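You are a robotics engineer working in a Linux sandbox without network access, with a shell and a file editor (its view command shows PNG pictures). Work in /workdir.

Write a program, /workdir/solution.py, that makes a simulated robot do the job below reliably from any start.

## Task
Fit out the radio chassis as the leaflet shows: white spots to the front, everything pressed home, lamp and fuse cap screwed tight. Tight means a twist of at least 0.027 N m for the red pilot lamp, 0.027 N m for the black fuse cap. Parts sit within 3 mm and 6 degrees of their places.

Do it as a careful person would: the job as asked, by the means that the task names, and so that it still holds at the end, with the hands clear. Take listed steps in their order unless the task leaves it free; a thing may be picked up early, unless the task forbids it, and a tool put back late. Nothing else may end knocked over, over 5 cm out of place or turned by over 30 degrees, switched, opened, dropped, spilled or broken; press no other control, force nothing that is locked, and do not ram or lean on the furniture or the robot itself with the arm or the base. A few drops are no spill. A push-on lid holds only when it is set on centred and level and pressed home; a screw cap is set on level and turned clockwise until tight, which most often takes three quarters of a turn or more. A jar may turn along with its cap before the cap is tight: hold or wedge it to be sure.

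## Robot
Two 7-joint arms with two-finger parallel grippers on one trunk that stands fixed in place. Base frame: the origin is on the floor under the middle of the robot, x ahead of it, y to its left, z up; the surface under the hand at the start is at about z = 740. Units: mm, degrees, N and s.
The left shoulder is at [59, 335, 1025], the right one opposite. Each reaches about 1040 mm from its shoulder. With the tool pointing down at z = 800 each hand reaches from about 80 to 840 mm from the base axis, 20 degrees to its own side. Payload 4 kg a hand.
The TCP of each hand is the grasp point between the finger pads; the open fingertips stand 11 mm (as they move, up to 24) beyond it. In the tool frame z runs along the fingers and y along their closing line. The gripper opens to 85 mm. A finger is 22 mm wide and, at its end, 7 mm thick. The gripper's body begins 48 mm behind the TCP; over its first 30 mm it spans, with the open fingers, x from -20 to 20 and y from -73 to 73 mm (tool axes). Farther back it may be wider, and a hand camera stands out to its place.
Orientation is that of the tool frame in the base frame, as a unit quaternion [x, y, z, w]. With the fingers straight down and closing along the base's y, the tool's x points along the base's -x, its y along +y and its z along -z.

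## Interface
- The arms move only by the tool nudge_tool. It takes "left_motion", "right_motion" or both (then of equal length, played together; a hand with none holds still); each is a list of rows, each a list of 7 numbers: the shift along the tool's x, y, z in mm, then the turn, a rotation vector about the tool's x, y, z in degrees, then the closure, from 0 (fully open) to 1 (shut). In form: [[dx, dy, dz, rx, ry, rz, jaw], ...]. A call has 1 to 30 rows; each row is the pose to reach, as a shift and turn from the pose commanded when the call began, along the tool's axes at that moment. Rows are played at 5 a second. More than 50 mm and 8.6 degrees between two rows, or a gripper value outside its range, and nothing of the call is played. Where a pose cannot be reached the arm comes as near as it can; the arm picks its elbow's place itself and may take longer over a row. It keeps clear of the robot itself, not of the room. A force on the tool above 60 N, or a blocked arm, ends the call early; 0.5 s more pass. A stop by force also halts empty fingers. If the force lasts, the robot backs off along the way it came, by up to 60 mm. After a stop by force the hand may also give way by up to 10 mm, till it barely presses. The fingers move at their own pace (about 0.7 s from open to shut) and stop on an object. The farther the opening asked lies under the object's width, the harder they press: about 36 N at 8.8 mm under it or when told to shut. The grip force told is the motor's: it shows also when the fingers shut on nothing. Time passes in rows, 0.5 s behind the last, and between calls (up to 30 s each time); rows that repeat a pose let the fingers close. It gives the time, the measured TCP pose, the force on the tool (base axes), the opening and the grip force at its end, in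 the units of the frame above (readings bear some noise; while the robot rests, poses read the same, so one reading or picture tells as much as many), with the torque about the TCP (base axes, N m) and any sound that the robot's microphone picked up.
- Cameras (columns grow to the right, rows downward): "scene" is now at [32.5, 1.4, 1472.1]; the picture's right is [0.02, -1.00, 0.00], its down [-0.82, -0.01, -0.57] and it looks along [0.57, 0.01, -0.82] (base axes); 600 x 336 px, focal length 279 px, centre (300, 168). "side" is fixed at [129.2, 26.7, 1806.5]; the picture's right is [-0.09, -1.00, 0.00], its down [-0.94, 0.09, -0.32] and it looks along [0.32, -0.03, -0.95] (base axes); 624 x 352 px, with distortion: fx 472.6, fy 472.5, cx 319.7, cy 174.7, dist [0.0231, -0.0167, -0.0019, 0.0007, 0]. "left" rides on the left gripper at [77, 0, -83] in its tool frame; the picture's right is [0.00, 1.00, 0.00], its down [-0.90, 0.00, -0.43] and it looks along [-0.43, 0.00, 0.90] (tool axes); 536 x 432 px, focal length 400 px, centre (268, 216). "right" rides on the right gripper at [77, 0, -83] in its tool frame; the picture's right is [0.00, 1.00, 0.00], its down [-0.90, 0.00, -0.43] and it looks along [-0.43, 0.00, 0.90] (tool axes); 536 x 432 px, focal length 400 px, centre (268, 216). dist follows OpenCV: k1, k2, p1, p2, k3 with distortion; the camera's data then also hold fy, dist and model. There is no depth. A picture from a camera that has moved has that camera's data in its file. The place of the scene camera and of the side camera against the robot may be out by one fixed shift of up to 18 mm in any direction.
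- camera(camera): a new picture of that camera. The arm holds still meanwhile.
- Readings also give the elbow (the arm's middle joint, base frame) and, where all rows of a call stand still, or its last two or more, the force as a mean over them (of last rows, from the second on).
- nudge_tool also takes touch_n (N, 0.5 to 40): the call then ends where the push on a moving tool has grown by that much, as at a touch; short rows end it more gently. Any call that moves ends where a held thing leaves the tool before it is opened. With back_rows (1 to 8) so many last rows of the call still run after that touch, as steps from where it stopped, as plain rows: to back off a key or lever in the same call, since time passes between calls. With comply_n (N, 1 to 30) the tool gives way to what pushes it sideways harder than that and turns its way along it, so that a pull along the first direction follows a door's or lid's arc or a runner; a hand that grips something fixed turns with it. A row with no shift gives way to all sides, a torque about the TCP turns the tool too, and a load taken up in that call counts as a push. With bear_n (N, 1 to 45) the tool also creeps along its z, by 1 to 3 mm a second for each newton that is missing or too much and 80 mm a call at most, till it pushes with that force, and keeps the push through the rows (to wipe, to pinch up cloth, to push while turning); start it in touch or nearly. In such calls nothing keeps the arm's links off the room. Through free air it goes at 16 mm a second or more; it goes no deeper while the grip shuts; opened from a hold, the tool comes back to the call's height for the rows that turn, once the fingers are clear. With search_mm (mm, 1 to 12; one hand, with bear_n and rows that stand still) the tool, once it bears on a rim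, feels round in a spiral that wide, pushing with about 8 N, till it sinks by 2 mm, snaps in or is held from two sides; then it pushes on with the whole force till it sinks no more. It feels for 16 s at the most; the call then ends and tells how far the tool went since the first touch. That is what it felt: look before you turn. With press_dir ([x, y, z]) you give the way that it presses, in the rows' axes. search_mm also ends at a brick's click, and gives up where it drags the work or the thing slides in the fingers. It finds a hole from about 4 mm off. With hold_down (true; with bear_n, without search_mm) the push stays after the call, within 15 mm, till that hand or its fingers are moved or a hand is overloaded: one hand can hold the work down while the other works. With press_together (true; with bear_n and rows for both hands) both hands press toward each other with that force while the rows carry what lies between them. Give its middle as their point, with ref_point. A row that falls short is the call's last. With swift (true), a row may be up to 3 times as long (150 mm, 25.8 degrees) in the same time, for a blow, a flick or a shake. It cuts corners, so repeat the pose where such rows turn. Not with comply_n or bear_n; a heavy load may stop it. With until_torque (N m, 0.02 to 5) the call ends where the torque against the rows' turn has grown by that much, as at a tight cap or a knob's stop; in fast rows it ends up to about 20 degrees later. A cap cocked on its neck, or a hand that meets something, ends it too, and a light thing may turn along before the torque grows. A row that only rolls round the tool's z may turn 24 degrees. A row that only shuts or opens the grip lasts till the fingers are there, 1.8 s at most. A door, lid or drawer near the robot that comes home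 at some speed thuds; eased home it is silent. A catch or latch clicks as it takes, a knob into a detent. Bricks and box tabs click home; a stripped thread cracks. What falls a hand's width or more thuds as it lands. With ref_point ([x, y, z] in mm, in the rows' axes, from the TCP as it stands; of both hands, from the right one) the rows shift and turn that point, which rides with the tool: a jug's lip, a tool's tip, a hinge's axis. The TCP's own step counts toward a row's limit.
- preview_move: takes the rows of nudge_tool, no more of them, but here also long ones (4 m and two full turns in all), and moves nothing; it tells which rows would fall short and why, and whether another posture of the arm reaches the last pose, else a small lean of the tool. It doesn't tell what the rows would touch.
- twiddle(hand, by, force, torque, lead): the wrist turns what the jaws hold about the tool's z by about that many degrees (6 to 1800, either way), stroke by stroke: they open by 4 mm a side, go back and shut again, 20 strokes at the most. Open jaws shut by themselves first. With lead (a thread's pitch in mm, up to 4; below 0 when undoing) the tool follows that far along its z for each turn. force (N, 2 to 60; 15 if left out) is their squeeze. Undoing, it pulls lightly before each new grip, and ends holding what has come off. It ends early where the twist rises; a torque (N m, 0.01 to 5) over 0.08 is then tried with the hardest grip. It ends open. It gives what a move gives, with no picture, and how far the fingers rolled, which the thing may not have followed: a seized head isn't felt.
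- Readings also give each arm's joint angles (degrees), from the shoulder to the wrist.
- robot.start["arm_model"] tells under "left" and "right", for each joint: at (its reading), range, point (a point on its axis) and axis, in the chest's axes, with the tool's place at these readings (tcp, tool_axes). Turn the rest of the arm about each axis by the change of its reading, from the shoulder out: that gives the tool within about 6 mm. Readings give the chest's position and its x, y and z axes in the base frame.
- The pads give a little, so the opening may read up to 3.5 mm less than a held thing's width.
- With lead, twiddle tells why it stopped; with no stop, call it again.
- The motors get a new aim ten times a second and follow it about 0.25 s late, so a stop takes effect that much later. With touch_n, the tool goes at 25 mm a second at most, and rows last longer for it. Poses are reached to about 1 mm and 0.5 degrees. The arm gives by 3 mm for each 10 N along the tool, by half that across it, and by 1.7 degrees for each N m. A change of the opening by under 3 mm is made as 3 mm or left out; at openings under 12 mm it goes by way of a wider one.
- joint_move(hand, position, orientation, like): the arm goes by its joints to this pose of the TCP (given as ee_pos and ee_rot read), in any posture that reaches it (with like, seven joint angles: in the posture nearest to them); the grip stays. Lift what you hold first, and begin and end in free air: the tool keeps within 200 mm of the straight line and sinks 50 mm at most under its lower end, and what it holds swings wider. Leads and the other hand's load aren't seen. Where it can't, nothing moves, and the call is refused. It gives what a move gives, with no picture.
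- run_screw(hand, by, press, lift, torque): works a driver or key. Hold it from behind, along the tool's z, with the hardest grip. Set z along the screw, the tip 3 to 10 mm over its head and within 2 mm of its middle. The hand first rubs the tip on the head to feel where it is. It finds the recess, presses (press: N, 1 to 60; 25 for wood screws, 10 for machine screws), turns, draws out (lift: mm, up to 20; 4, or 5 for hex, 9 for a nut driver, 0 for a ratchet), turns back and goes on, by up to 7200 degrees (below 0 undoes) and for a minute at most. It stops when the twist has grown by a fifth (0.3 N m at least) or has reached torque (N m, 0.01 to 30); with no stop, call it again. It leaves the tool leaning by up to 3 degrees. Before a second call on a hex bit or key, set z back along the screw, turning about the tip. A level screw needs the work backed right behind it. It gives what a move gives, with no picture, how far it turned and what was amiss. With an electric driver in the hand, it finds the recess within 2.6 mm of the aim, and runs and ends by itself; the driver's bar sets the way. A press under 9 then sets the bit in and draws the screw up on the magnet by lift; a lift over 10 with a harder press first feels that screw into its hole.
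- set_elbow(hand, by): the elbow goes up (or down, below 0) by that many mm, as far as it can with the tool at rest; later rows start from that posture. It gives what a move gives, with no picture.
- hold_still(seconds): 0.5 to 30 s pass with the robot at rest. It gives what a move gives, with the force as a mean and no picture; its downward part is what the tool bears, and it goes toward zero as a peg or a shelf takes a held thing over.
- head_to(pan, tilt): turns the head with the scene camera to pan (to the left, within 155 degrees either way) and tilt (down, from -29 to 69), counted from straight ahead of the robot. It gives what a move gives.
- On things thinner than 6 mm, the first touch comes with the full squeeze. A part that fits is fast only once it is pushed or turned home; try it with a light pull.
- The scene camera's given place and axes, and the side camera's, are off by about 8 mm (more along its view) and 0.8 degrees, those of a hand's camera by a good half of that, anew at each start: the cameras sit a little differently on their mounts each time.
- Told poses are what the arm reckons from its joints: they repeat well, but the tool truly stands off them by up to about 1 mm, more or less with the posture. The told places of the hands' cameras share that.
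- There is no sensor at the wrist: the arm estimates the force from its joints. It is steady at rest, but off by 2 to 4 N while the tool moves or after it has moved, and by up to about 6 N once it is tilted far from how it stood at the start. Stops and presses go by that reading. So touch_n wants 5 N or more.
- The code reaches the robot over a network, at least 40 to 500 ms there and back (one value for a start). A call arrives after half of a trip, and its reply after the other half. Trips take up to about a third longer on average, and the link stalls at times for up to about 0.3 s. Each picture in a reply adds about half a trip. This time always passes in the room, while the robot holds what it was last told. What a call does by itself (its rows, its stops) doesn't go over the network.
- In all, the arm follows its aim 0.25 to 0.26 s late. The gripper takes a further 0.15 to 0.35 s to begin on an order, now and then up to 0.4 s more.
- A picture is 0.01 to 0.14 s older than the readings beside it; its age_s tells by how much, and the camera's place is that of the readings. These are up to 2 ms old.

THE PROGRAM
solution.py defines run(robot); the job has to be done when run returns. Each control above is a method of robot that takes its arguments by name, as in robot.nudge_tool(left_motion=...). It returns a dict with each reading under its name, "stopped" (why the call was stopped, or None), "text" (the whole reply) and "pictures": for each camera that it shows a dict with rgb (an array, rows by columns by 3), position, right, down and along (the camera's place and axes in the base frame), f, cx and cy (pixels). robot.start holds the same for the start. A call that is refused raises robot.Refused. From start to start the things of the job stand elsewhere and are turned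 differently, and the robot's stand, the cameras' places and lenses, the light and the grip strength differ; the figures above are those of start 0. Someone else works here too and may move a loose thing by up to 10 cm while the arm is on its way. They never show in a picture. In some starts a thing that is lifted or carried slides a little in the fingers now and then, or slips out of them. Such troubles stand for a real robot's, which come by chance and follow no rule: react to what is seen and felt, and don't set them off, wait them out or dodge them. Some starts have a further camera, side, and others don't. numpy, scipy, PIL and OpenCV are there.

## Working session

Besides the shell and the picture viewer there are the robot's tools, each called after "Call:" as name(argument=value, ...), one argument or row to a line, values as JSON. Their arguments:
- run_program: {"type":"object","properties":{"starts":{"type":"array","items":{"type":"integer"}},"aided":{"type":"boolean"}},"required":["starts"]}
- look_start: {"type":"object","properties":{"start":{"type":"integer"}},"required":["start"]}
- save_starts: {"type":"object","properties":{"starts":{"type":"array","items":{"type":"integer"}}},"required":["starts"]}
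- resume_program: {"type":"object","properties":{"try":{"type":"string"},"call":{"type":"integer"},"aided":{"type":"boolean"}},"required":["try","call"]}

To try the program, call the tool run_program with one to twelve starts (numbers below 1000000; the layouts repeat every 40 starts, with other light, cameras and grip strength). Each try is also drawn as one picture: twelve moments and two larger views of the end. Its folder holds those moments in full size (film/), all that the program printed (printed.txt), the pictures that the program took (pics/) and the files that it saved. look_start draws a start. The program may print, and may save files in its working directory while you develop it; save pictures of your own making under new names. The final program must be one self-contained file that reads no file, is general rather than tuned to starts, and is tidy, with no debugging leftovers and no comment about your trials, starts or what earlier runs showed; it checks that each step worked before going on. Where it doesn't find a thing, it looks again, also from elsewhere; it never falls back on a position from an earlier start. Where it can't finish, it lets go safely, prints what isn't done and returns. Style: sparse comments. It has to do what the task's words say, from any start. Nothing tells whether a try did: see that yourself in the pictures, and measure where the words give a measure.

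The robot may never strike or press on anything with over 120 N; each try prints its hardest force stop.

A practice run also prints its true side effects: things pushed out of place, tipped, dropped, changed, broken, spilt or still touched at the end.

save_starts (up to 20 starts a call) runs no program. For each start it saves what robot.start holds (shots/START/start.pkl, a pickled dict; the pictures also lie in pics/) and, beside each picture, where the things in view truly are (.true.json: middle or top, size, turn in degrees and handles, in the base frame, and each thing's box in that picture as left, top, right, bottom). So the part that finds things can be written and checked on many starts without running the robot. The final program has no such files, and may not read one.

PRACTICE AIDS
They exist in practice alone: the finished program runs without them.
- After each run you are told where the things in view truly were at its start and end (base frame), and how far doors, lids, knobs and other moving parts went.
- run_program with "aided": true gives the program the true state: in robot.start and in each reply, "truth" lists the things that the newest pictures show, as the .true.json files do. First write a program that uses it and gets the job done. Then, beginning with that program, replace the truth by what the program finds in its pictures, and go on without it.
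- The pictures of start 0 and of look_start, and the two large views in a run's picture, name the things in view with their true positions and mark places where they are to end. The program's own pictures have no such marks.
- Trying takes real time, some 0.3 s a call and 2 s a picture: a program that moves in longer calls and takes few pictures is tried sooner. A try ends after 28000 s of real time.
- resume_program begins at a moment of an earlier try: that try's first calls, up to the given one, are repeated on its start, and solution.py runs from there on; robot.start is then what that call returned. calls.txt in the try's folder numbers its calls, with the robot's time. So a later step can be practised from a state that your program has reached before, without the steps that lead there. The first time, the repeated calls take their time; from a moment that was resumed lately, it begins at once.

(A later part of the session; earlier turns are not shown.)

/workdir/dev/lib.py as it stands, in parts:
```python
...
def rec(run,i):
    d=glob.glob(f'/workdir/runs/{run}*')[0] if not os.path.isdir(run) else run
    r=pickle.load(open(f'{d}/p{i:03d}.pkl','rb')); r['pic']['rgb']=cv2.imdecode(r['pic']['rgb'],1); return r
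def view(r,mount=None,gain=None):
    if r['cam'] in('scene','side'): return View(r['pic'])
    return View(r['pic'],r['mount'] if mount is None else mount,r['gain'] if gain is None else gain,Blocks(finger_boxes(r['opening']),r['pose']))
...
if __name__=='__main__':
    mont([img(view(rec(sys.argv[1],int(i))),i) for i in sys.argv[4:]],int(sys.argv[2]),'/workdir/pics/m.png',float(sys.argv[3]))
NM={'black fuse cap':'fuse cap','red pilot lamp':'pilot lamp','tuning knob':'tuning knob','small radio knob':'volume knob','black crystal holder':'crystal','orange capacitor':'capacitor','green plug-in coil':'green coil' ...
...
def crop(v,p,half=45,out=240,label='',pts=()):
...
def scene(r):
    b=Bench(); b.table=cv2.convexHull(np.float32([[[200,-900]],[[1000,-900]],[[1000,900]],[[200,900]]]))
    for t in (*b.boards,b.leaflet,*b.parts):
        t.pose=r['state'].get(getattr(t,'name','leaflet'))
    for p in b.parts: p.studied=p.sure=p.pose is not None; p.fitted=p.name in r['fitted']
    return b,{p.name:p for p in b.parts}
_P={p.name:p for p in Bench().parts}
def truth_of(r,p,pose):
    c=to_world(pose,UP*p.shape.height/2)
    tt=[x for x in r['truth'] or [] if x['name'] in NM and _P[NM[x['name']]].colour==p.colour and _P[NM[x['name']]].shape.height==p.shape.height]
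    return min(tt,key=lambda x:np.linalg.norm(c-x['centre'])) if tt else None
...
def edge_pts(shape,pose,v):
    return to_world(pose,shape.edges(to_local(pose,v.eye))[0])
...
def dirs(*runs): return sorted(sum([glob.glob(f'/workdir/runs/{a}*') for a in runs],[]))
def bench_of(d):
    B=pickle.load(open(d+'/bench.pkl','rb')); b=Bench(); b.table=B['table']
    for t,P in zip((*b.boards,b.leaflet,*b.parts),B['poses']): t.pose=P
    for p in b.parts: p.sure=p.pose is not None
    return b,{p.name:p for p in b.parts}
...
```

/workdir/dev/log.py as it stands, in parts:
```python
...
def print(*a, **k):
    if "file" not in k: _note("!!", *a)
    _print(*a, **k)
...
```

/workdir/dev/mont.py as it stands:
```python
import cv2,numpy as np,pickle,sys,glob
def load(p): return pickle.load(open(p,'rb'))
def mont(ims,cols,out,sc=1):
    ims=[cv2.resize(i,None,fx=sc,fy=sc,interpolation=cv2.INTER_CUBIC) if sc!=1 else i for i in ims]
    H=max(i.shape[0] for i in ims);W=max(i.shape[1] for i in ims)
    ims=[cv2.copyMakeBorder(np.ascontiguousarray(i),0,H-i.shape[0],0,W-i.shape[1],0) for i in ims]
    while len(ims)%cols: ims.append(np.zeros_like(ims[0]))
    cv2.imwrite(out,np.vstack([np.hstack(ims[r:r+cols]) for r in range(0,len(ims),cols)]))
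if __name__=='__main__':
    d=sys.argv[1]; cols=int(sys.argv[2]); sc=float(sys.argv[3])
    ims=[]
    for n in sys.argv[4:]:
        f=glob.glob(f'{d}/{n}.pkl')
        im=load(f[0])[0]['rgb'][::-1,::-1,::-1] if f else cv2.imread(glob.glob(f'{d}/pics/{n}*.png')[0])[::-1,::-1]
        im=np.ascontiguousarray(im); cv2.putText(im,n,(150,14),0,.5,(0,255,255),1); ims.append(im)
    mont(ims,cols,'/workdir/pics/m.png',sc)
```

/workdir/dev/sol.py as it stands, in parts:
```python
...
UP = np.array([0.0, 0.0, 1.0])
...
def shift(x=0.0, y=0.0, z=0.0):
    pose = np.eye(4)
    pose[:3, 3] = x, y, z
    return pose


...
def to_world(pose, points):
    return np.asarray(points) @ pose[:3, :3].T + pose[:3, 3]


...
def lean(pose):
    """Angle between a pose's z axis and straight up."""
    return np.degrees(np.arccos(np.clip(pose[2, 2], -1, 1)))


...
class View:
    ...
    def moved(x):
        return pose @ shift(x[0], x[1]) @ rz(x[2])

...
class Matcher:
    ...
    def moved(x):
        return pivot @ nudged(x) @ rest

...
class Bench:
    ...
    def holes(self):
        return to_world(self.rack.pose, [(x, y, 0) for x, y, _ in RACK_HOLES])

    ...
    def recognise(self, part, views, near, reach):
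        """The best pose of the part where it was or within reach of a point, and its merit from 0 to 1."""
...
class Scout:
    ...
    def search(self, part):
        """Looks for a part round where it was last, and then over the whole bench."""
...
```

Call:
run_program(
  starts=[1040,1042,1044,1046,1052,1053,1062,1064,1070,1073,1076,1079],
  aided=false,
)

```text
start 1040: the program ran to its end; ended at 1182 s after 511 calls; force stops 0; side effects: none; picture: runs/023_start1040/film.png
truly, at the start (base frame, mm): radio chassis middle [526.0, -46.0, 793.0], turned -91.0 degrees; black fuse cap middle [479.0, -396.0, 762.0], turned -92.0 degrees; red pilot lamp middle [482.0, -316.0, 764.0], turned -92.0 degrees; tuning knob middle [401.0, -353.0, 768.0], turned -92.0 degrees; small radio knob middle [404.0, -273.0, 768.0], turned -92.0 degrees; small radio knob middle [398.0, -433.0, 768.0], turned -92.0 degrees; black crystal holder middle [519.0, 166.0, 768.0], turned -1.0 degrees; orange capacitor middle [581.0, 254.0, 782.0], turned -1.0 degrees; green plug-in coil middle [461.0, 257.0, 778.0], turned -1.0 degrees; yellow plug-in coil middle [635.0, 237.0, 754.0], turned -170.0 degrees; blue plug-in coil middle [349.0, 273.0, 754.0], turned 3.0 degrees; screening can middle [574.0, -280.0, 791.0], turned -92.0 degrees; screening can middle [571.0, -360.0, 791.0], turned -92.0 degrees; screening can middle [568.0, -440.0, 791.0], turned -92.0 degrees; red radio valve middle [523.0, 346.0, 793.0], turned -1.0 degrees; gold radio valve middle [551.0, 421.0, 756.0], turned 101.0 degrees
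truly, at the end (base frame, mm): radio chassis middle [526.0, -46.0, 793.0], turned -91.0 degrees; black fuse cap middle [511.0, -184.0, 809.0], turned -70.0 degrees; red pilot lamp middle [457.0, -101.0, 812.0], turned 18.0 degrees; tuning knob middle [461.0, 77.0, 807.0], turned -43.0 degrees; small radio knob middle [459.0, 15.0, 807.0], turned -66.0 degrees; small radio knob middle [458.0, -41.0, 807.0], turned -38.0 degrees; black crystal holder middle [457.0, -163.0, 804.0], turned -91.0 degrees; orange capacitor middle [518.0, -134.0, 818.0], turned -91.0 degrees; green plug-in coil middle [529.0, 76.0, 813.0], turned -91.0 degrees; blue plug-in coil middle [525.0, -68.0, 813.0], turned -91.0 degrees; screening can middle [529.0, 76.0, 826.0], turned -53.0 degrees; screening can middle [527.0, 4.0, 826.0], turned -50.0 degrees; screening can middle [525.0, -68.0, 826.0], turned -48.0 degrees; red radio valve middle [595.0, 80.0, 829.0], turned -91.0 degrees; gold radio valve middle [593.0, 19.0, 829.0], turned -91.0 degrees; grey radio valve middle [592.0, -42.0, 834.0], turned -91.0 degrees
All parts are fitted.
real 1691 cpu 46 pics 92

start 1042: the program ran to its end; ended at 1179 s after 526 calls; force stops 0; side effects: none; picture: runs/023_start1042/film.png
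truly, at the start (base frame, mm): radio chassis middle [529.0, -34.0, 793.0], turned 2.0 degrees; black fuse cap middle [569.0, -358.0, 762.0], turned -84.0 degrees; red pilot lamp middle [561.0, -279.0, 764.0], turned -84.0 degrees; tuning knob middle [485.0, -326.0, 768.0], turned -84.0 degrees; small radio knob middle [477.0, -247.0, 768.0], turned -84.0 degrees; small radio knob middle [494.0, -406.0, 768.0], turned -84.0 degrees; black crystal holder middle [321.0, 149.0, 750.0], turned 45.0 degrees; orange capacitor middle [507.0, 167.0, 755.0], turned -83.0 degrees; green plug-in coil middle [440.0, 340.0, 778.0], turned -79.0 degrees; yellow plug-in coil middle [451.0, 281.0, 778.0], turned -79.0 degrees; blue plug-in coil middle [429.0, 399.0, 778.0], turned -79.0 degrees; screening can middle [646.0, -230.0, 791.0], turned -84.0 degrees; screening can middle [655.0, -309.0, 791.0], turned -84.0 degrees; screening can middle [663.0, -389.0, 791.0], turned -84.0 degrees; red radio valve middle [647.0, 197.0, 756.0], turned -142.0 degrees; gold radio valve middle [515.0, 514.0, 756.0], turned 111.0 degrees
truly, at the end (base frame, mm): radio chassis middle [529.0, -34.0, 793.0], turned 2.0 degrees; black fuse cap middle [668.0, -42.0, 809.0], turned -52.0 degrees; red pilot lamp middle [587.0, -100.0, 812.0], turned 10.0 degrees; tuning knob middle [409.0, -106.0, 807.0], turned -59.0 degrees; small radio knob middle [471.0, -104.0, 807.0], turned -68.0 degrees; small radio knob middle [527.0, -102.0, 807.0], turned -54.0 degrees; black crystal holder middle [649.0, -96.0, 804.0], turned -178.0 degrees; orange capacitor middle [617.0, -37.0, 818.0], turned 2.0 degrees; green plug-in coil middle [407.0, -38.0, 813.0], turned 2.0 degrees; yellow plug-in coil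 middle [479.0, -36.0, 813.0], turned 2.0 degrees; blue plug-in coil middle [551.0, -33.0, 813.0], turned 2.0 degrees; screening can middle [479.0, -36.0, 826.0], turned -65.0 degrees; screening can middle [407.0, -38.0, 826.0], turned -48.0 degrees; screening can middle [551.0, -33.0, 826.0], turned -42.0 degrees; red radio valve middle [399.0, 28.0, 829.0], turned 2.0 degrees; gold radio valve middle [460.0, 30.0, 829.0], turned 2.0 degrees
All parts are fitted.
real 1600 cpu 38 pics 98

start 1044: the program ran to its end; ended at 1224 s after 558 calls; force stops 0; side effects: none; picture: runs/023_start1044/film.png
truly, at the start (base frame, mm): radio chassis middle [572.0, -77.0, 793.0], turned -78.0 degrees; black fuse cap middle [596.0, -439.0, 762.0], turned -78.0 degrees; red pilot lamp middle [579.0, -361.0, 764.0], turned -78.0 degrees; tuning knob middle [509.0, -416.0, 768.0], turned -78.0 degrees; small radio knob middle [493.0, -338.0, 768.0], turned -78.0 degrees; small radio knob middle [526.0, -495.0, 768.0], turned -78.0 degrees; black crystal holder middle [466.0, 255.0, 768.0], turned -88.0 degrees; orange capacitor middle [663.0, 169.0, 755.0], turned -180.0 degrees; green plug-in coil middle [549.0, 387.0, 772.0], turned 97.0 degrees; yellow plug-in coil middle [473.0, 198.0, 778.0], turned -78.0 degrees; blue plug-in coil middle [316.0, 158.0, 754.0], turned 16.0 degrees; screening can middle [659.0, -303.0, 791.0], turned -78.0 degrees; screening can middle [676.0, -382.0, 791.0], turned -78.0 degrees; screening can middle [692.0, -460.0, 791.0], turned -78.0 degrees; red radio valve middle [561.0, 217.0, 793.0], turned -78.0 degrees; gold radio valve middle [630.0, 400.0, 756.0], turned -113.0 degrees
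truly, at the end (base frame, mm): radio chassis middle [572.0, -77.0, 793.0], turned -78.0 degrees; black fuse cap middle [589.0, -215.0, 809.0], turned -61.0 degrees; red pilot lamp middle [517.0, -146.0, 812.0], turned 13.0 degrees; tuning knob middle [480.0, 28.0, 807.0], turned -32.0 degrees; small radio knob middle [493.0, -33.0, 807.0], turned -41.0 degrees; small radio knob middle [505.0, -88.0, 807.0], turned -32.0 degrees; black crystal holder middle [532.0, -207.0, 803.0], turned 102.0 degrees; orange capacitor middle [584.0, -165.0, 818.0], turned -78.0 degrees; green plug-in coil middle [547.0, 42.0, 813.0], turned -78.0 degrees; yellow plug-in coil middle [562.0, -28.0, 813.0], turned -78.0 degrees; blue plug-in coil middle [576.0, -99.0, 813.0], turned -78.0 degrees; screening can middle [562.0, -28.0, 826.0], turned -50.0 degrees; screening can middle [547.0, 42.0, 826.0], turned -42.0 degrees; screening can middle [576.0, -99.0, 826.0], turned -48.0 degrees; red radio valve middle [610.0, 62.0, 829.0], turned -78.0 degrees; gold radio valve middle [623.0, 2.0, 829.0], turned -78.0 degrees
crystal: it is not in its socket
All parts are fitted.
real 1725 cpu 39 pics 104

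start 1046: the program ran to its end; ended at 1302 s after 600 calls; force stops 0; side effects: none; picture: runs/023_start1046/film.png
truly, at the start (base frame, mm): radio chassis middle [635.0, -14.0, 793.0], turned -101.0 degrees; black fuse cap middle [526.0, -356.0, 762.0], turned -103.0 degrees; red pilot lamp middle [544.0, -278.0, 764.0], turned -103.0 degrees; tuning knob middle [457.0, -298.0, 768.0], turned -103.0 degrees; small radio knob middle [476.0, -220.0, 768.0], turned -103.0 degrees; small radio knob middle [439.0, -376.0, 768.0], turned -103.0 degrees; black crystal holder middle [565.0, 296.0, 768.0], turned -101.0 degrees; orange capacitor middle [641.0, 219.0, 782.0], turned -101.0 degrees; green plug-in coil middle [665.0, 337.0, 778.0], turned -101.0 degrees; yellow plug-in coil middle [499.0, 198.0, 754.0], turned 64.0 degrees; blue plug-in coil middle [578.0, 495.0, 754.0], turned 79.0 degrees; screening can middle [641.0, -260.0, 791.0], turned -103.0 degrees; screening can middle [623.0, -338.0, 791.0], turned -103.0 degrees; screening can middle [604.0, -415.0, 791.0], turned -103.0 degrees; red radio valve middle [833.0, 364.0, 756.0], turned -177.0 degrees; gold radio valve middle [496.0, 314.0, 756.0], turned -175.0 degrees
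truly, at the end (base frame, mm): radio chassis middle [634.0, -14.0, 793.0], turned -101.0 degrees; black fuse cap middle [595.0, -147.0, 809.0], turned -83.0 degrees; red pilot lamp middle [557.0, -56.0, 812.0], turned -9.0 degrees; tuning knob middle [592.0, 119.0, 807.0], turned -75.0 degrees; small radio knob middle [569.0, 3.0, 807.0], turned -122.0 degrees; small radio knob middle [580.0, 58.0, 807.0], turned -67.0 degrees; black crystal holder middle [546.0, -117.0, 803.0], turned -101.0 degrees; orange capacitor middle [611.0, -99.0, 818.0], turned -101.0 degrees; yellow plug-in coil middle [644.0, 35.0, 813.0], turned -101.0 degrees; blue plug-in coil middle [630.0, -36.0, 813.0], turned -101.0 degrees; screening can middle [659.0, 105.0, 826.0], turned -60.0 degrees; screening can middle [630.0, -36.0, 826.0], turned -70.0 degrees; screening can middle [644.0, 35.0, 826.0], turned -66.0 degrees; red radio valve middle [725.0, 98.0, 829.0], turned -101.0 degrees; gold radio valve middle [712.0, 39.0, 829.0], turned -101.0 degrees; grey radio valve middle [700.0, -21.0, 834.0], turned -101.0 degrees
tone knob: the fingers did not close on it
All parts are fitted.
real 1961 cpu 48 pics 114

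start 1052: the program ran to its end; ended at 1286 s after 531 calls; force stops 0; side effects: none; picture: runs/023_start1052/film.png
truly, at the start (base frame, mm): radio chassis middle [634.0, -34.0, 793.0], turned -103.0 degrees; black fuse cap middle [516.0, -376.0, 762.0], turned -102.0 degrees; red pilot lamp middle [533.0, -298.0, 764.0], turned -102.0 degrees; tuning knob middle [446.0, -321.0, 768.0], turned -102.0 degrees; small radio knob middle [463.0, -242.0, 768.0], turned -102.0 degrees; small radio knob middle [430.0, -399.0, 768.0], turned -102.0 degrees; black crystal holder middle [599.0, 155.0, 750.0], turned 78.0 degrees; orange capacitor middle [644.0, 208.0, 782.0], turned -101.0 degrees; green plug-in coil middle [667.0, 326.0, 778.0], turned -101.0 degrees; yellow plug-in coil middle [655.0, 267.0, 778.0], turned -101.0 degrees; blue plug-in coil middle [679.0, 385.0, 778.0], turned -101.0 degrees; screening can middle [629.0, -277.0, 791.0], turned -102.0 degrees; screening can middle [613.0, -355.0, 791.0], turned -102.0 degrees; screening can middle [596.0, -434.0, 791.0], turned -102.0 degrees; red radio valve middle [846.0, 302.0, 756.0], turned 168.0 degrees; gold radio valve middle [827.0, 192.0, 756.0], turned -87.0 degrees
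truly, at the end (base frame, mm): radio chassis middle [634.0, -34.0, 793.0], turned -103.0 degrees; black fuse cap middle [591.0, -166.0, 809.0], turned -79.0 degrees; red pilot lamp middle [555.0, -74.0, 812.0], turned -14.0 degrees; tuning knob middle [596.0, 100.0, 807.0], turned -65.0 degrees; small radio knob middle [582.0, 39.0, 807.0], turned -84.0 degrees; small radio knob middle [569.0, -15.0, 807.0], turned -59.0 degrees; black crystal holder middle [543.0, -134.0, 804.0], turned 77.0 degrees; orange capacitor middle [609.0, -119.0, 818.0], turned -103.0 degrees; green plug-in coil middle [662.0, 84.0, 813.0], turned -103.0 degrees; yellow plug-in coil middle [646.0, 14.0, 813.0], turned -103.0 degrees; blue plug-in coil middle [629.0, -56.0, 813.0], turned -103.0 degrees; screening can middle [646.0, 14.0, 826.0], turned -77.0 degrees; screening can middle [629.0, -56.0, 826.0], turned -73.0 degrees; screening can middle [662.0, 84.0, 826.0], turned -29.0 degrees; red radio valve middle [728.0, 75.0, 829.0], turned -103.0 degrees; gold radio valve middle [713.0, 16.0, 829.0], turned -103.0 degrees
All parts are fitted.
real 1750 cpu 36 pics 98

start 1053: the program ran to its end; ended at 1128 s after 418 calls; force stops 0; side effects: none; picture: runs/023_start1053/film.png
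truly, at the start (base frame, mm): radio chassis middle [577.0, -162.0, 793.0], turned -4.0 degrees; black fuse cap middle [468.0, -476.0, 762.0], turned -105.0 degrees; red pilot lamp middle [489.0, -399.0, 764.0], turned -105.0 degrees; tuning knob middle [402.0, -416.0, 768.0], turned -105.0 degrees; small radio knob middle [422.0, -339.0, 768.0], turned -105.0 degrees; small radio knob middle [381.0, -494.0, 768.0], turned -105.0 degrees; black crystal holder middle [530.0, 169.0, 768.0], turned -104.0 degrees; orange capacitor middle [602.0, 89.0, 782.0], turned -104.0 degrees; green plug-in coil middle [806.0, 264.0, 754.0], turned -3.0 degrees; yellow plug-in coil middle [573.0, -28.0, 754.0], turned -146.0 degrees; blue plug-in coil middle [772.0, -2.0, 754.0], turned 167.0 degrees; screening can middle [587.0, -383.0, 791.0], turned -105.0 degrees; screening can middle [566.0, -461.0, 791.0], turned -105.0 degrees; screening can middle [545.0, -538.0, 791.0], turned -105.0 degrees; red radio valve middle [806.0, 137.0, 756.0], turned 146.0 degrees; gold radio valve middle [733.0, 241.0, 793.0], turned -104.0 degrees
truly, at the end (base frame, mm): radio chassis middle [577.0, -162.0, 793.0], turned -4.0 degrees; black fuse cap middle [714.0, -184.0, 809.0], turned -80.0 degrees; tuning knob middle [450.0, -221.0, 807.0], turned -77.0 degrees; small radio knob middle [512.0, -225.0, 807.0], turned -91.0 degrees; small radio knob middle [568.0, -229.0, 807.0], turned -65.0 degrees; black crystal holder middle [690.0, -236.0, 804.0], turned 176.0 degrees; orange capacitor middle [664.0, -175.0, 818.0], turned -4.0 degrees; green plug-in coil middle [455.0, -153.0, 813.0], turned -4.0 degrees; yellow plug-in coil middle [527.0, -158.0, 813.0], turned -4.0 degrees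; blue plug-in coil middle [772.0, -2.0, 754.0], turned 167.0 degrees; screening can middle [586.0, -384.0, 791.0], turned -105.0 degrees; screening can middle [566.0, -461.0, 791.0], turned -105.0 degrees; screening can middle [545.0, -538.0, 791.0], turned -105.0 degrees; red radio valve middle [806.0, 137.0, 756.0], turned 146.0 degrees; gold radio valve middle [733.0, 241.0, 793.0], turned -104.0 degrees; grey radio valve middle [690.0, 67.0, 798.0], turned -104.0 degrees
blue coil: there is no way to take it
blue coil: there is no way to take it
blue coil: there is no way to take it
blue coil: there is no way to take it
blue coil: there is no way to take it
blue coil: there is no way to take it
blue coil: there is no way to take it
blue coil: there is no way to take it
blue coil: there is no way to take it
Stopping: a step of the leaflet could not be finished.
Not done: blue coil, can over the green coil, can over the yellow coil, can over the blue coil, clear valve, grey valve, gold valve, red valve.
real 1416 cpu 194 pics 105

start 1062: the program ran to its end; ended at 1400 s after 633 calls; force stops 0; side effects: none; picture: runs/023_start1062/film.png
truly, at the start (base frame, mm): radio chassis middle [654.0, -38.0, 793.0], turned 9.0 degrees; black fuse cap middle [645.0, -346.0, 762.0], turned -80.0 degrees; red pilot lamp middle [631.0, -267.0, 764.0], turned -80.0 degrees; tuning knob middle [559.0, -321.0, 768.0], turned -80.0 degrees; small radio knob middle [545.0, -242.0, 768.0], turned -80.0 degrees; small radio knob middle [573.0, -399.0, 768.0], turned -80.0 degrees; black crystal holder middle [504.0, 529.0, 750.0], turned -28.0 degrees; orange capacitor middle [583.0, 251.0, 782.0], turned -83.0 degrees; green plug-in coil middle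 [444.0, 183.0, 754.0], turned -103.0 degrees; yellow plug-in coil middle [422.0, 264.0, 754.0], turned 20.0 degrees; blue plug-in coil middle [562.0, 430.0, 778.0], turned -83.0 degrees; screening can middle [713.0, -213.0, 791.0], turned -80.0 degrees; screening can middle [726.0, -292.0, 791.0], turned -80.0 degrees; screening can middle [740.0, -370.0, 791.0], turned -80.0 degrees; red radio valve middle [665.0, 321.0, 793.0], turned -83.0 degrees; gold radio valve middle [652.0, 440.0, 793.0], turned -83.0 degrees
truly, at the end (base frame, mm): radio chassis middle [654.0, -38.0, 793.0], turned 8.0 degrees; black fuse cap middle [792.0, -30.0, 809.0], turned 11.0 degrees; red pilot lamp middle [720.0, -97.0, 812.0], turned 11.0 degrees; tuning knob middle [544.0, -123.0, 807.0], turned -62.0 degrees; small radio knob middle [605.0, -114.0, 807.0], turned -74.0 degrees; small radio knob middle [660.0, -106.0, 807.0], turned -62.0 degrees; black crystal holder middle [781.0, -86.0, 804.0], turned 8.0 degrees; orange capacitor middle [742.0, -31.0, 818.0], turned 8.0 degrees; green plug-in coil middle [534.0, -56.0, 813.0], turned 8.0 degrees; yellow plug-in coil middle [605.0, -45.0, 813.0], turned 8.0 degrees; blue plug-in coil middle [676.0, -35.0, 813.0], turned 8.0 degrees; screening can middle [605.0, -45.0, 826.0], turned -68.0 degrees; screening can middle [534.0, -56.0, 826.0], turned -58.0 degrees; screening can middle [676.0, -35.0, 826.0], turned -49.0 degrees; red radio valve middle [518.0, 8.0, 829.0], turned 8.0 degrees; gold radio valve middle [578.0, 17.0, 829.0], turned 8.0 degrees
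All parts are fitted.
real 1932 cpu 58 pics 92

start 1064: the program ran to its end; ended at 1230 s after 596 calls; force stops 0; side effects: none; picture: runs/023_start1064/film.png
truly, at the start (base frame, mm): radio chassis middle [631.0, -80.0, 793.0], turned -95.0 degrees; black fuse cap middle [554.0, -437.0, 762.0], turned -94.0 degrees; red pilot lamp middle [559.0, -358.0, 764.0], turned -94.0 degrees; tuning knob middle [477.0, -392.0, 768.0], turned -94.0 degrees; small radio knob middle [482.0, -312.0, 768.0], turned -94.0 degrees; small radio knob middle [471.0, -472.0, 768.0], turned -94.0 degrees; black crystal holder middle [579.0, 387.0, 750.0], turned 79.0 degrees; orange capacitor middle [464.0, 112.0, 755.0], turned -121.0 degrees; green plug-in coil middle [682.0, 402.0, 754.0], turned 115.0 degrees; yellow plug-in coil middle [614.0, 212.0, 778.0], turned -95.0 degrees; blue plug-in coil middle [458.0, 269.0, 754.0], turned -5.0 degrees; screening can middle [652.0, -324.0, 791.0], turned -94.0 degrees; screening can middle [646.0, -404.0, 791.0], turned -94.0 degrees; screening can middle [641.0, -483.0, 791.0], turned -94.0 degrees; red radio valve middle [783.0, 261.0, 756.0], turned -14.0 degrees; gold radio valve middle [810.0, 181.0, 756.0], turned -100.0 degrees
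truly, at the end (base frame, mm): radio chassis middle [631.0, -80.0, 793.0], turned -95.0 degrees; black fuse cap middle [608.0, -217.0, 809.0], turned -68.0 degrees; red pilot lamp middle [558.0, -131.0, 812.0], turned -137.0 degrees; tuning knob middle [572.0, 47.0, 807.0], turned -48.0 degrees; small radio knob middle [563.0, -71.0, 807.0], turned -66.0 degrees; small radio knob middle [568.0, -15.0, 807.0], turned -51.0 degrees; black crystal holder middle [555.0, -193.0, 804.0], turned -95.0 degrees; orange capacitor middle [617.0, -168.0, 818.0], turned -95.0 degrees; green plug-in coil middle [640.0, 41.0, 813.0], turned -95.0 degrees; screening can middle [635.0, -31.0, 826.0], turned -71.0 degrees; screening can middle [640.0, 41.0, 826.0], turned -60.0 degrees; screening can middle [629.0, -102.0, 826.0], turned -57.0 degrees; red radio valve middle [706.0, 42.0, 829.0], turned -95.0 degrees; gold radio valve middle [702.0, -19.0, 829.0], turned -95.0 degrees; grey radio valve middle [697.0, -80.0, 834.0], turned -95.0 degrees; clear radio valve middle [692.0, -140.0, 838.0], turned -95.0 degrees
crystal: it slipped out of the fingers
All parts are fitted.
real 1640 cpu 53 pics 114

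start 1070: the program ran to its end; ended at 1111 s after 379 calls; force stops 0; side effects: none; picture: runs/023_start1070/film.png
truly, at the start (base frame, mm): radio chassis middle [678.0, -17.0, 793.0], turned -85.0 degrees; black fuse cap middle [672.0, -366.0, 762.0], turned -83.0 degrees; red pilot lamp middle [663.0, -287.0, 764.0], turned -83.0 degrees; tuning knob middle [588.0, -336.0, 768.0], turned -83.0 degrees; small radio knob middle [578.0, -257.0, 768.0], turned -83.0 degrees; small radio knob middle [598.0, -415.0, 768.0], turned -83.0 degrees; black crystal holder middle [614.0, 276.0, 768.0], turned -163.0 degrees; orange capacitor middle [619.0, 209.0, 782.0], turned -85.0 degrees; green plug-in coil middle [609.0, 328.0, 778.0], turned -85.0 degrees; yellow plug-in coil middle [511.0, 482.0, 754.0], turned -117.0 degrees; blue plug-in coil middle [600.0, 481.0, 754.0], turned -88.0 degrees; screening can middle [747.0, -236.0, 791.0], turned -83.0 degrees; screening can middle [757.0, -316.0, 791.0], turned -83.0 degrees; screening can middle [766.0, -395.0, 791.0], turned -83.0 degrees; red radio valve middle [704.0, 276.0, 793.0], turned -85.0 degrees; gold radio valve middle [694.0, 395.0, 793.0], turned -85.0 degrees
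truly, at the end (base frame, mm): radio chassis middle [678.0, -17.0, 793.0], turned -85.0 degrees; black fuse cap middle [678.0, -156.0, 809.0], turned -65.0 degrees; red pilot lamp middle [615.0, -79.0, 812.0], turned 13.0 degrees; tuning knob middle [600.0, 99.0, 807.0], turned -37.0 degrees; small radio knob middle [605.0, 37.0, 807.0], turned -58.0 degrees; small radio knob middle [610.0, -19.0, 807.0], turned -51.0 degrees; black crystal holder middle [581.0, 300.0, 771.0], turned 12.0 degrees; orange capacitor middle [679.0, -106.0, 818.0], turned -85.0 degrees; green plug-in coil middle [609.0, 329.0, 778.0], turned -85.0 degrees; yellow plug-in coil middle [511.0, 482.0, 754.0], turned -117.0 degrees; blue plug-in coil middle [600.0, 481.0, 754.0], turned -88.0 degrees; screening can middle [747.0, -236.0, 791.0], turned -83.0 degrees; screening can middle [757.0, -316.0, 791.0], turned -83.0 degrees; screening can middle [766.0, -395.0, 791.0], turned -83.0 degrees; red radio valve middle [882.0, 333.0, 756.0], turned 29.0 degrees; gold radio valve middle [694.0, 396.0, 793.0], turned -85.0 degrees
crystal: the hand was stopped on its way down
crystal: the hand was stopped on its way down
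crystal: the hand was stopped on its way down
crystal: the fingers did not close on it
crystal: it is not where it was
crystal: joint_move was refused: it found no way there; nothing moved
crystal: it did not go all the way down
crystal: it is not where it was
crystal: the fingers did not close on it
Stopping: a step of the leaflet could not be finished.
Not done: crystal, blue coil, yellow coil, green coil, can over the green coil, can over the yellow coil, can over the blue coil, clear valve, grey valve, gold valve, red valve.
real 1488 cpu 227 pics 100

start 1073: the program ran to its end; ended at 1142 s after 528 calls; force stops 0; side effects: none; picture: runs/023_start1073/film.png
truly, at the start (base frame, mm): radio chassis middle [540.0, -81.0, 793.0], turned -89.0 degrees; black fuse cap middle [512.0, -424.0, 762.0], turned -88.0 degrees; red pilot lamp middle [510.0, -344.0, 764.0], turned -88.0 degrees; tuning knob middle [431.0, -387.0, 768.0], turned -88.0 degrees; small radio knob middle [429.0, -307.0, 768.0], turned -88.0 degrees; small radio knob middle [434.0, -467.0, 768.0], turned -88.0 degrees; black crystal holder middle [486.0, 98.0, 760.0], turned 64.0 degrees; orange capacitor middle [365.0, 38.0, 755.0], turned 115.0 degrees; green plug-in coil middle [674.0, 386.0, 754.0], turned -100.0 degrees; yellow plug-in coil middle [493.0, 208.0, 778.0], turned -89.0 degrees; blue plug-in coil middle [489.0, 328.0, 778.0], turned -89.0 degrees; screening can middle [599.0, -301.0, 791.0], turned -88.0 degrees; screening can middle [601.0, -381.0, 791.0], turned -88.0 degrees; screening can middle [604.0, -461.0, 791.0], turned -88.0 degrees; red radio valve middle [583.0, 211.0, 793.0], turned -89.0 degrees; gold radio valve middle [679.0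, 273.0, 756.0], turned 14.0 degrees
truly, at the end (base frame, mm): radio chassis middle [540.0, -81.0, 793.0], turned -89.0 degrees; black fuse cap middle [531.0, -219.0, 809.0], turned -65.0 degrees; red pilot lamp middle [473.0, -138.0, 812.0], turned 9.0 degrees; tuning knob middle [469.0, 40.0, 807.0], turned -45.0 degrees; small radio knob middle [470.0, -22.0, 807.0], turned -50.0 degrees; small radio knob middle [472.0, -78.0, 807.0], turned -43.0 degrees; black crystal holder middle [477.0, -200.0, 804.0], turned -89.0 degrees; orange capacitor middle [536.0, -169.0, 818.0], turned -89.0 degrees; green plug-in coil middle [537.0, 41.0, 813.0], turned -89.0 degrees; yellow plug-in coil middle [539.0, -31.0, 813.0], turned -89.0 degrees; blue plug-in coil middle [540.0, -103.0, 813.0], turned -89.0 degrees; screening can middle [539.0, -31.0, 826.0], turned -65.0 degrees; screening can middle [537.0, 41.0, 826.0], turned -42.0 degrees; screening can middle [540.0, -103.0, 826.0], turned -49.0 degrees; red radio valve middle [603.0, 49.0, 829.0], turned -89.0 degrees; gold radio valve middle [604.0, -12.0, 829.0], turned -89.0 degrees
All parts are fitted.
real 1637 cpu 38 pics 93

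start 1076: the program ran to its end; ended at 1354 s after 623 calls; force stops 0; side effects: none; picture: runs/023_start1076/film.png
truly, at the start (base frame, mm): radio chassis middle [611.0, -25.0, 793.0], turned -94.0 degrees; black fuse cap middle [518.0, -380.0, 762.0], turned -97.0 degrees; red pilot lamp middle [528.0, -301.0, 764.0], turned -97.0 degrees; tuning knob middle [444.0, -330.0, 768.0], turned -97.0 degrees; small radio knob middle [454.0, -251.0, 768.0], turned -97.0 degrees; small radio knob middle [434.0, -410.0, 768.0], turned -97.0 degrees; black crystal holder middle [494.0, 195.0, 756.0], turned 1.0 degrees; orange capacitor middle [605.0, 166.0, 774.0], turned -95.0 degrees; green plug-in coil middle [663.0, 333.0, 778.0], turned -101.0 degrees; yellow plug-in coil middle [651.0, 275.0, 778.0], turned -101.0 degrees; blue plug-in coil middle [857.0, 276.0, 754.0], turned -11.0 degrees; screening can middle [622.0, -272.0, 791.0], turned -97.0 degrees; screening can middle [612.0, -351.0, 791.0], turned -97.0 degrees; screening can middle [602.0, -431.0, 791.0], turned -97.0 degrees; red radio valve middle [821.0, 178.0, 756.0], turned 6.0 degrees; gold radio valve middle [763.0, 374.0, 793.0], turned -101.0 degrees
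truly, at the end (base frame, mm): radio chassis middle [611.0, -25.0, 793.0], turned -94.0 degrees; black fuse cap middle [589.0, -161.0, 809.0], turned -71.0 degrees; red pilot lamp middle [539.0, -75.0, 812.0], turned 7.0 degrees; tuning knob middle [553.0, 102.0, 807.0], turned -61.0 degrees; small radio knob middle [548.0, 41.0, 807.0], turned -78.0 degrees; small radio knob middle [544.0, -15.0, 807.0], turned -60.0 degrees; black crystal holder middle [536.0, -137.0, 804.0], turned -94.0 degrees; orange capacitor middle [598.0, -112.0, 818.0], turned -94.0 degrees; green plug-in coil middle [621.0, 97.0, 813.0], turned -94.0 degrees; yellow plug-in coil middle [615.0, 25.0, 813.0], turned -94.0 degrees; blue plug-in coil middle [610.0, -47.0, 813.0], turned -94.0 degrees; screening can middle [615.0, 25.0, 826.0], turned -73.0 degrees; screening can middle [621.0, 97.0, 826.0], turned -48.0 degrees; screening can middle [610.0, -47.0, 826.0], turned -51.0 degrees; red radio valve middle [687.0, 98.0, 829.0], turned -94.0 degrees; gold radio valve middle [682.0, 37.0, 829.0], turned -94.0 degrees
All parts are fitted.
real 1885 cpu 39 pics 102

start 1079: the program ran to its end; ended at 1126 s after 517 calls; force stops 0; side effects: none; picture: runs/023_start1079/film.png
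truly, at the start (base frame, mm): radio chassis middle [435.0, 37.0, 793.0], turned -89.0 degrees; black fuse cap middle [407.0, -340.0, 762.0], turned -88.0 degrees; red pilot lamp middle [404.0, -260.0, 764.0], turned -88.0 degrees; tuning knob middle [326.0, -303.0, 768.0], turned -88.0 degrees; small radio knob middle [323.0, -223.0, 768.0], turned -88.0 degrees; small radio knob middle [328.0, -383.0, 768.0], turned -88.0 degrees; black crystal holder middle [336.0, 514.0, 750.0], turned -104.0 degrees; orange capacitor middle [392.0, 266.0, 782.0], turned -89.0 degrees; green plug-in coil middle [390.0, 386.0, 778.0], turned -89.0 degrees; yellow plug-in coil middle [391.0, 326.0, 778.0], turned -89.0 degrees; blue plug-in coil middle [389.0, 446.0, 778.0], turned -89.0 degrees; screening can middle [493.0, -218.0, 791.0], turned -88.0 degrees; screening can middle [496.0, -298.0, 791.0], turned -88.0 degrees; screening can middle [498.0, -378.0, 791.0], turned -88.0 degrees; red radio valve middle [563.0, 333.0, 756.0], turned 16.0 degrees; gold radio valve middle [479.0, 448.0, 793.0], turned -89.0 degrees
truly, at the end (base frame, mm): radio chassis middle [435.0, 37.0, 793.0], turned -89.0 degrees; black fuse cap middle [425.0, -101.0, 809.0], turned -57.0 degrees; red pilot lamp middle [368.0, -20.0, 812.0], turned -133.0 degrees; tuning knob middle [365.0, 158.0, 807.0], turned -65.0 degrees; small radio knob middle [366.0, 96.0, 807.0], turned -60.0 degrees; small radio knob middle [367.0, 40.0, 807.0], turned -27.0 degrees; black crystal holder middle [371.0, -82.0, 804.0], turned 91.0 degrees; orange capacitor middle [430.0, -51.0, 818.0], turned -89.0 degrees; green plug-in coil middle [433.0, 159.0, 813.0], turned -89.0 degrees; yellow plug-in coil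 middle [434.0, 87.0, 813.0], turned -89.0 degrees; blue plug-in coil middle [435.0, 15.0, 813.0], turned -89.0 degrees; screening can middle [434.0, 87.0, 826.0], turned -50.0 degrees; screening can middle [433.0, 159.0, 826.0], turned -42.0 degrees; screening can middle [435.0, 15.0, 826.0], turned -47.0 degrees; red radio valve middle [499.0, 166.0, 829.0], turned -89.0 degrees; gold radio valve middle [500.0, 105.0, 829.0], turned -89.0 degrees
All parts are fitted.
real 1566 cpu 39 pics 95
```

```bash
cd /workdir; diff -r src bak/src_09 && echo same; pgrep -af t_drop; grep -c . dev/drop_a.txt; grep -c BAD dev/drop_a.txt; grep "plan\|!!\|PIC\|recognise crystal\|load crystal" runs/023_start1070/log.txt | cut -c1-170 | awk '/PIC/{printf "%s ", $2; next}{print}' | grep -v "lamp\|fuse\|knob" | sed 's/PIC//g' | head -48
```

```text
same
80
1
0 1 2 3 4 5 6 7 8 9 10 11 12     recognise crystal n=6 merit=0.61 at=[614. 275. 800.] lean=180  (0.7s)
30 31 32     plan capacitor FIT left cost=52 w=30/42 tips=[-0.  4. 39.] from [617. 207. 807.][   1.  -15. -175.] to [ 677. -107.  842.][   1.  -15. -175.] (0.1s)
33 34 35 36     recognise crystal n=2 merit=0.70 at=[614. 274. 800.] lean=180  (0.2s)
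    plan crystal SWEEP left cost=7 w=0/29 tips=[ 0. -0. 28.] from [614. 274. 795.][  0.   0. -92.] to [592. 275. 795.][  0.   0. -92.] (56.2s)
37     recognise crystal n=1 merit=0.60 at=[614. 274. 800.] lean=180  (0.2s)
!! crystal: the hand was stopped on its way down
38 39 40     recognise crystal n=3 merit=0.47 at=[614. 275. 800.] lean=180  (0.4s)
41 42     recognise crystal n=2 merit=0.63 at=[614. 274. 800.] lean=180  (0.3s)
    plan crystal SWEEP left cost=7 w=0/29 tips=[ 0. -0. 28.] from [614. 274. 795.][   0.    0. -114.] to [594. 283. 795.][   0.    0. -114.] (67.9s)
43     recognise crystal n=1 merit=0.44 at=[614. 274. 800.] lean=180  (0.2s)
!! crystal: the hand was stopped on its way down
44 45 46     recognise crystal n=3 merit=0.39 at=[614. 274. 748.] lean=0  (0.4s)
    plan crystal FIT left cost=38 w=23/35 tips=[-0. -3. 20.] from [615. 271. 791.][ 14.   4. 105.] to [ 619. -142.  827.][  1. -15.   5.] (0.1s)
47     recognise crystal n=1 merit=0.60 at=[616. 267. 748.] lean=0  (0.1s)
    plan crystal FIT left cost=49 w=23/35 tips=[-0.  2. 24.] from [620. 268. 795.][-2. 15.  9.] to [ 617. -142.  830.][   1.  -15. -175.] (0.3s)
48     recognise crystal n=1 merit=0.36 at=[585. 271. 771.] lean=90  (0.2s)
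49 50     recognise crystal n=2 merit=0.44 at=[637. 281. 771.] lean=90  (0.3s)
    plan crystal STAND left cost=184 w=19/31 tips=[-1.  0. 29.] from [590. 269. 785.][  13.  -51. -166.] to [608. 255. 796.][ 32. -19.  60.] (0.2s)
51     recognise crystal n=1 merit=0.60 at=[644. 285. 771.] lean=90  (0.2s)
    plan crystal STAND left cost=181 w=19/31 tips=[-1.  0. 29.] from [599. 271. 787.][  13.  -43. -163.] to [607. 253. 794.][ 39. -22.  60.] (0.3s)
52     recognise crystal n=1 merit=0.59 at=[649. 289. 771.] lean=90  (0.1s)
    plan crystal STAND left cost=178 w=19/31 tips=[-1.  0. 29.] from [605. 273. 787.][  16.  -42. -159.] to [607. 253. 794.][ 39. -22.  60.] (0.3s)
53     recognise crystal n=1 merit=0.55 at=[651. 288. 771.] lean=90  (0.1s)
54     load crystal foot moved [-7.3  0.1  1.2] turned [-0.  -0.1 -0. ] 
55     load crystal foot moved [0. 0. 0.] turned [0. 0. 0.] 
    plan crystal FIT left cost=52 w=23/35 tips=[-0. -3. 20.] from [618. 265. 792.][  7.  13. 150.] to [ 619. -142.  827.][  1. -15.   5.] (0.3s)
56     recognise crystal n=1 merit=0.75 at=[611. 269. 748.] lean=0  (0.1s)
!! crystal: the hand was stopped on its way down
57 58 59     recognise crystal n=3 merit=0.57 at=[613. 267. 748.] lean=0  (0.4s)
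    plan crystal FIT left cost=56 w=23/35 tips=[ 0. -2. 32.] from [617. 265. 803.][  8.  13. -31.] to [ 617. -142.  838.][   1.  -15. -175.] (0.3s)
60     recognise crystal n=1 merit=0.44 at=[614. 266. 748.] lean=0  (0.1s)
!! crystal: the fingers did not close on it
61 62 63     recognise crystal n=3 merit=0.32 at=[559. 289. 800.] lean=180  (0.5s)
64 65 66 67 68     recognise crystal n=5 merit=0.49 at=[559. 287. 800.] lean=180  (0.9s)
69 70     recognise crystal n=2 merit=0.58 at=[561. 288. 800.] lean=180  (0.4s)
    plan crystal LAY left cost=154 w=23/35 tips=[ 0.  1. 31.] from [546. 292. 786.][-13. -43. 164.] to [560. 257. 785.][44. -8. 80.] (28.3s)
71     recognise crystal n=1 merit=0.00  (0.1s)
!! crystal: it is not where it was
72 73 74     recognise crystal n=3 merit=0.37 at=[560. 287. 800.] lean=180  (0.4s)
75 76     recognise crystal n=2 merit=0.53 at=[560. 289. 800.] lean=180  (0.3s)
    plan crystal LAY left cost=135 w=19/31 tips=[-0.  0. 21.] from [562. 298. 801.][-22.   6.  76.] to [519. 347. 780.][ 43. -52.  40.] (18.5s)
77     recognise crystal n=1 merit=0.45 at=[560. 291. 800.] lean=180  (0.2s)
78 79 80     recognise crystal n=3 merit=0.39 at=[577. 293. 799.] lean=178  (0.5s)
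81 82     recognise crystal n=2 merit=0.59 at=[577. 294. 799.] lean=178  (0.4s)
    plan crystal LAY left cost=75 w=19/31 tips=[ 1.  0. 31.] from [569. 282. 788.][ 30. -20.  55.] to [549. 262. 785.][  45.  -26. -120.] (14.8s)
83     recognise crystal n=1 merit=0.54 at=[576. 292. 799.] lean=178  (0.1s)
84     load crystal foot moved [0. 0. 0.] turned [0. 0. 0.] 
!! crystal: it did not go all the way down
```

```bash
cd /workdir/dev && cat > tmp.py <<'E'
from lib import *
ims=[]
for i in (7,9,11,35,36,37,41,47,48,50,53,56):
    r=rec('023_start1070',i); v=view(r); b,P=scene(rec('023_start1070',max(i+1,30)))
    p=P['crystal']
    ims.append(crop(v,[614,276,772],50,250,i,[(edge_pts(p.shape,p.pose,v),(0,0,255))]))
mont(ims,6,'/workdir/pics/m.png',1)
print(b.holes().round(), b.rack.pose)
E
python3 tmp.py; grep -n "crystal" ../all_truth.txt | sed -n '31p' | cut -c1-300; grep BAD drop_a.txt; awk '{print $NF}' drop_a.txt | sort -n | tail -5
```

```text
[[604. 388. 759.]
 [609. 328. 759.]
 [614. 268. 759.]
 [619. 208. 759.]
 [694. 395. 759.]
 [699. 336. 759.]
 [704. 276. 759.]
 [709. 216. 759.]
 [524. 261. 759.]] [[  0.08   1.     0.   611.52]
 [ -1.     0.08   0.   298.01]
 [  0.     0.     1.   759.  ]
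 [  0.     0.     0.     1.  ]]
512:   black crystal holder [614.0, 276.0, 768.0] [24.0, 20.0, 41.0] -163.0 0 [748.0, 789.0] 
BAD 28 L 13 grey valve on 740 at [120. 120.] ax -179 lean 85 NONE 26
112
135
185
648
960
```

View /workdir/pics/m.png

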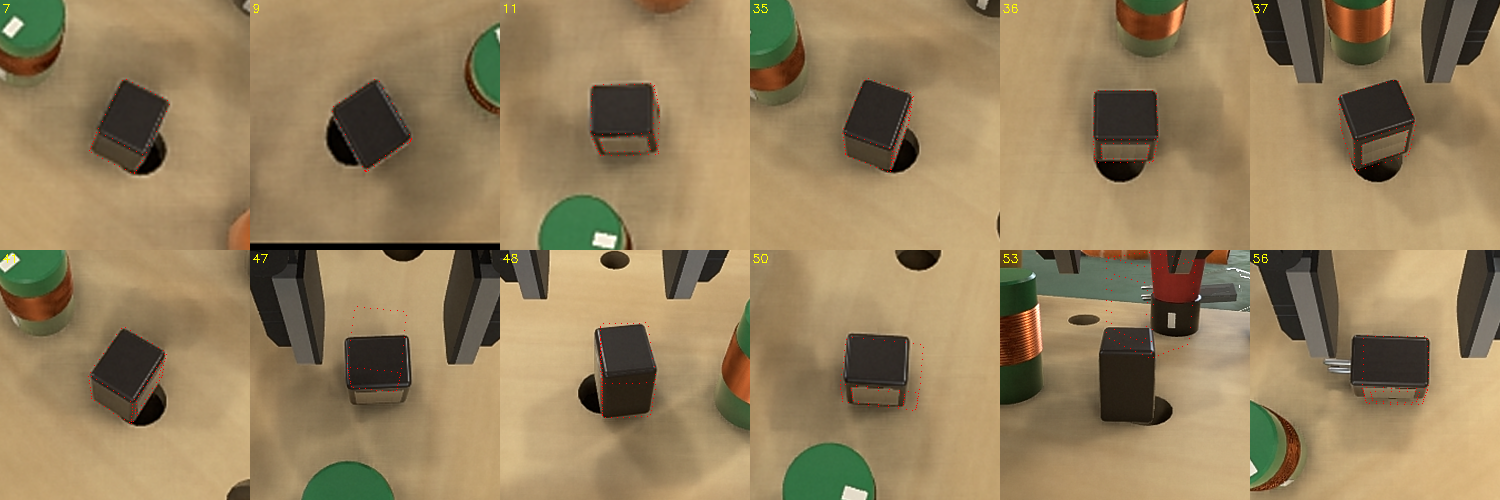

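```bash
cd /workdir/dev && pkill -f t_drop.py; cat > mk_rec.py <<'E'
"""benchmark cases: every recognise() call of the logs whose truth is known"""
from lib import *
import re
out=[]
for d in dirs('015','016','017','018','019','020','021','022','023'):
    n=int(d.split('start')[-1])%40; last=-1; moved=set(); T0=None
    for f in glob.glob(f'/workdir/shots/{n}/pics/*.true.json'):
        j=json.load(open(f)); j=j if isinstance(j,list) else j.get('things',j.get('truth')); T0=(T0 or [])+j
    for l in open(d+'/log.txt'):
        if m:=re.search(r'PIC(\d+)',l): last=int(m[1])
        if m:=re.match(r'    load (.*) foot',l): moved.add(m[1])
        if m:=re.match(r'!! (.*?):',l): moved.add(m[1])
        if m:=re.match(r'    plan (.*) (SWEEP|TOW|DRAG)',l): moved.add(m[1])
        if m:=re.match(r'    recognise (.*) n=(\d+) merit=([\d.]+) at=\[(.*?)\]',l):
            r=pickle.load(open(f'{d}/p{last:03d}.pkl','rb')); p=_P[m[1]] if False else {q.name:q for q in PARTS}[m[1]]
            if not r['truth']:
                if m[1] in moved: continue
                r['truth']=T0
            t=truth_of(r,p,shift(*map(float,m[4].split())))
            if t and np.linalg.norm(np.array(t['centre'])-list(map(float,m[4].split())))<75: out.append((d,last,int(m[2]),m[1],{k:t.get(k) for k in('centre','tilt','yaw')}))
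pickle.dump(out,open('recs.pkl','wb')); print(len(out),sum(o[3]=='crystal' for o in out))
E
sed -i 's/p=_P\[m\[1\]\] if False else {q.name:q for q in PARTS}\[m\[1\]\]/p=PP[m[1]]/; s/^out=\[\]/out=[]; PP={q.name:q for q in Bench().parts}/' mk_rec.py; python3 mk_rec.py
cat > t_rec.py <<'E'
"""t_rec.py NAME [k n]: recognise without a prior on the benchmark cases"""
from lib import *
C=[c for c in pickle.load(open('recs.pkl','rb')) if sys.argv[1] in c[3] and c[2]<=6]
if len(sys.argv)>2: C=C[int(sys.argv[2])::int(sys.argv[3])]
bad=[];good=[]
for d,i,k,name,t in C:
    rs=[rec(d,j) for j in range(i-k+1,i+1)]
    b,P=scene(rs[-1]) if len(rs[-1]['state'])>15 else bench_of(d)
    if len(rs[-1]['state'])<=15: 
        for q in b.parts: q.sure&=q.kind=='plug' or P[name].kind!='plug'
    p=P[name]; p.pose=None; p.sure=p.studied=False
    pose,merit=b.recognise(p,[view(r) for r in rs],np.array(t['centre'],float),130)
    e=np.inf if pose is None else np.linalg.norm(to_world(pose,UP*p.shape.height/2)-t['centre'])
    if e>3.5 or abs(lean(pose)-t['tilt'])>12: bad.append(f"{d.split('start')[1]}.{i}/{k}:{merit:.2f},e{e:.0f},{0 if pose is None else lean(pose):.0f}/{t['tilt']}")
    else: good.append(merit)
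print(len(C),'bad',len(bad),'multi-view bad',sum('/1:' not in x for x in bad),np.percentile(good,[1,10,50]),' '.join(bad))
E
time OMP_NUM_THREADS=1 python3 t_rec.py crystal
```

```text
3156 333
333 bad 51 multi-view bad 14 [0.34 0.41 0.79] 129.47/1:0.49,e9,90/90 153.42/1:0.42,e5,13/90 153.43/1:0.16,e84,91/90 153.49/1:0.73,e5,89/90 156.56/1:0.74,e4,117/108 167.41/1:0.46,e76,0/99 167.45/1:0.50,e10,90/90 176.43/1:0.20,e13,0/0 182.37/1:0.61,e9,90/90 182.45/1:0.62,e10,90/90 184.12/6:0.60,e5,105/90 190.12/6:0.67,e12,179/0 190.35/1:0.42,e12,0/0 199.48/1:0.53,e9,90/90 201.49/1:0.45,e12,90/90 203.37/1:0.22,e97,0/109 203.41/1:0.38,e9,90/90 205.47/1:0.72,e11,90/90 205.51/1:0.20,e14,0/90 214.41/1:0.24,e9,90/90 218.36/2:0.12,e122,90/90 218.37/1:0.45,e13,90/90 215.41/1:0.83,e3,118/106 219.12/6:0.46,e11,68/108 221.41/1:0.58,e4,119/108 221.46/1:0.51,e8,90/90 226.46/1:0.42,e9,90/90 229.12/6:0.71,e4,93/90 229.36/2:0.63,e11,90/90 229.37/1:0.44,e59,180/90 229.41/1:0.57,e10,90/90 231.37/1:0.53,e19,90/90 1004.44/1:0.37,e6,90/0 1007.37/1:0.49,e75,0/99 1016.12/6:0.64,e11,180/0 1027.37/1:0.53,e11,90/90 1034.12/6:0.53,e11,62/109 1038.37/1:0.29,e92,0/90 1013.5/1:0.44,e11,180/90 1013.10/2:0.38,e16,90/90 1013.20/2:0.31,e10,90/90 1013.21/1:0.14,e100,0/90 1013.5/1:0.44,e11,180/90 1013.14/2:0.12,e130,0/90 1013.15/1:0.50,e13,90/90 1044.42/1:0.32,e4,0/0 1044.43/1:0.45,e12,180/0 1070.12/6:0.61,e11,180/0 1070.36/2:0.50,e4,0/0 1073.41/2:0.85,e14,90/91 1073.42/1:0.51,e14,90/91
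real	2m8.178s
user	2m5.217s
sys	0m3.090s
```

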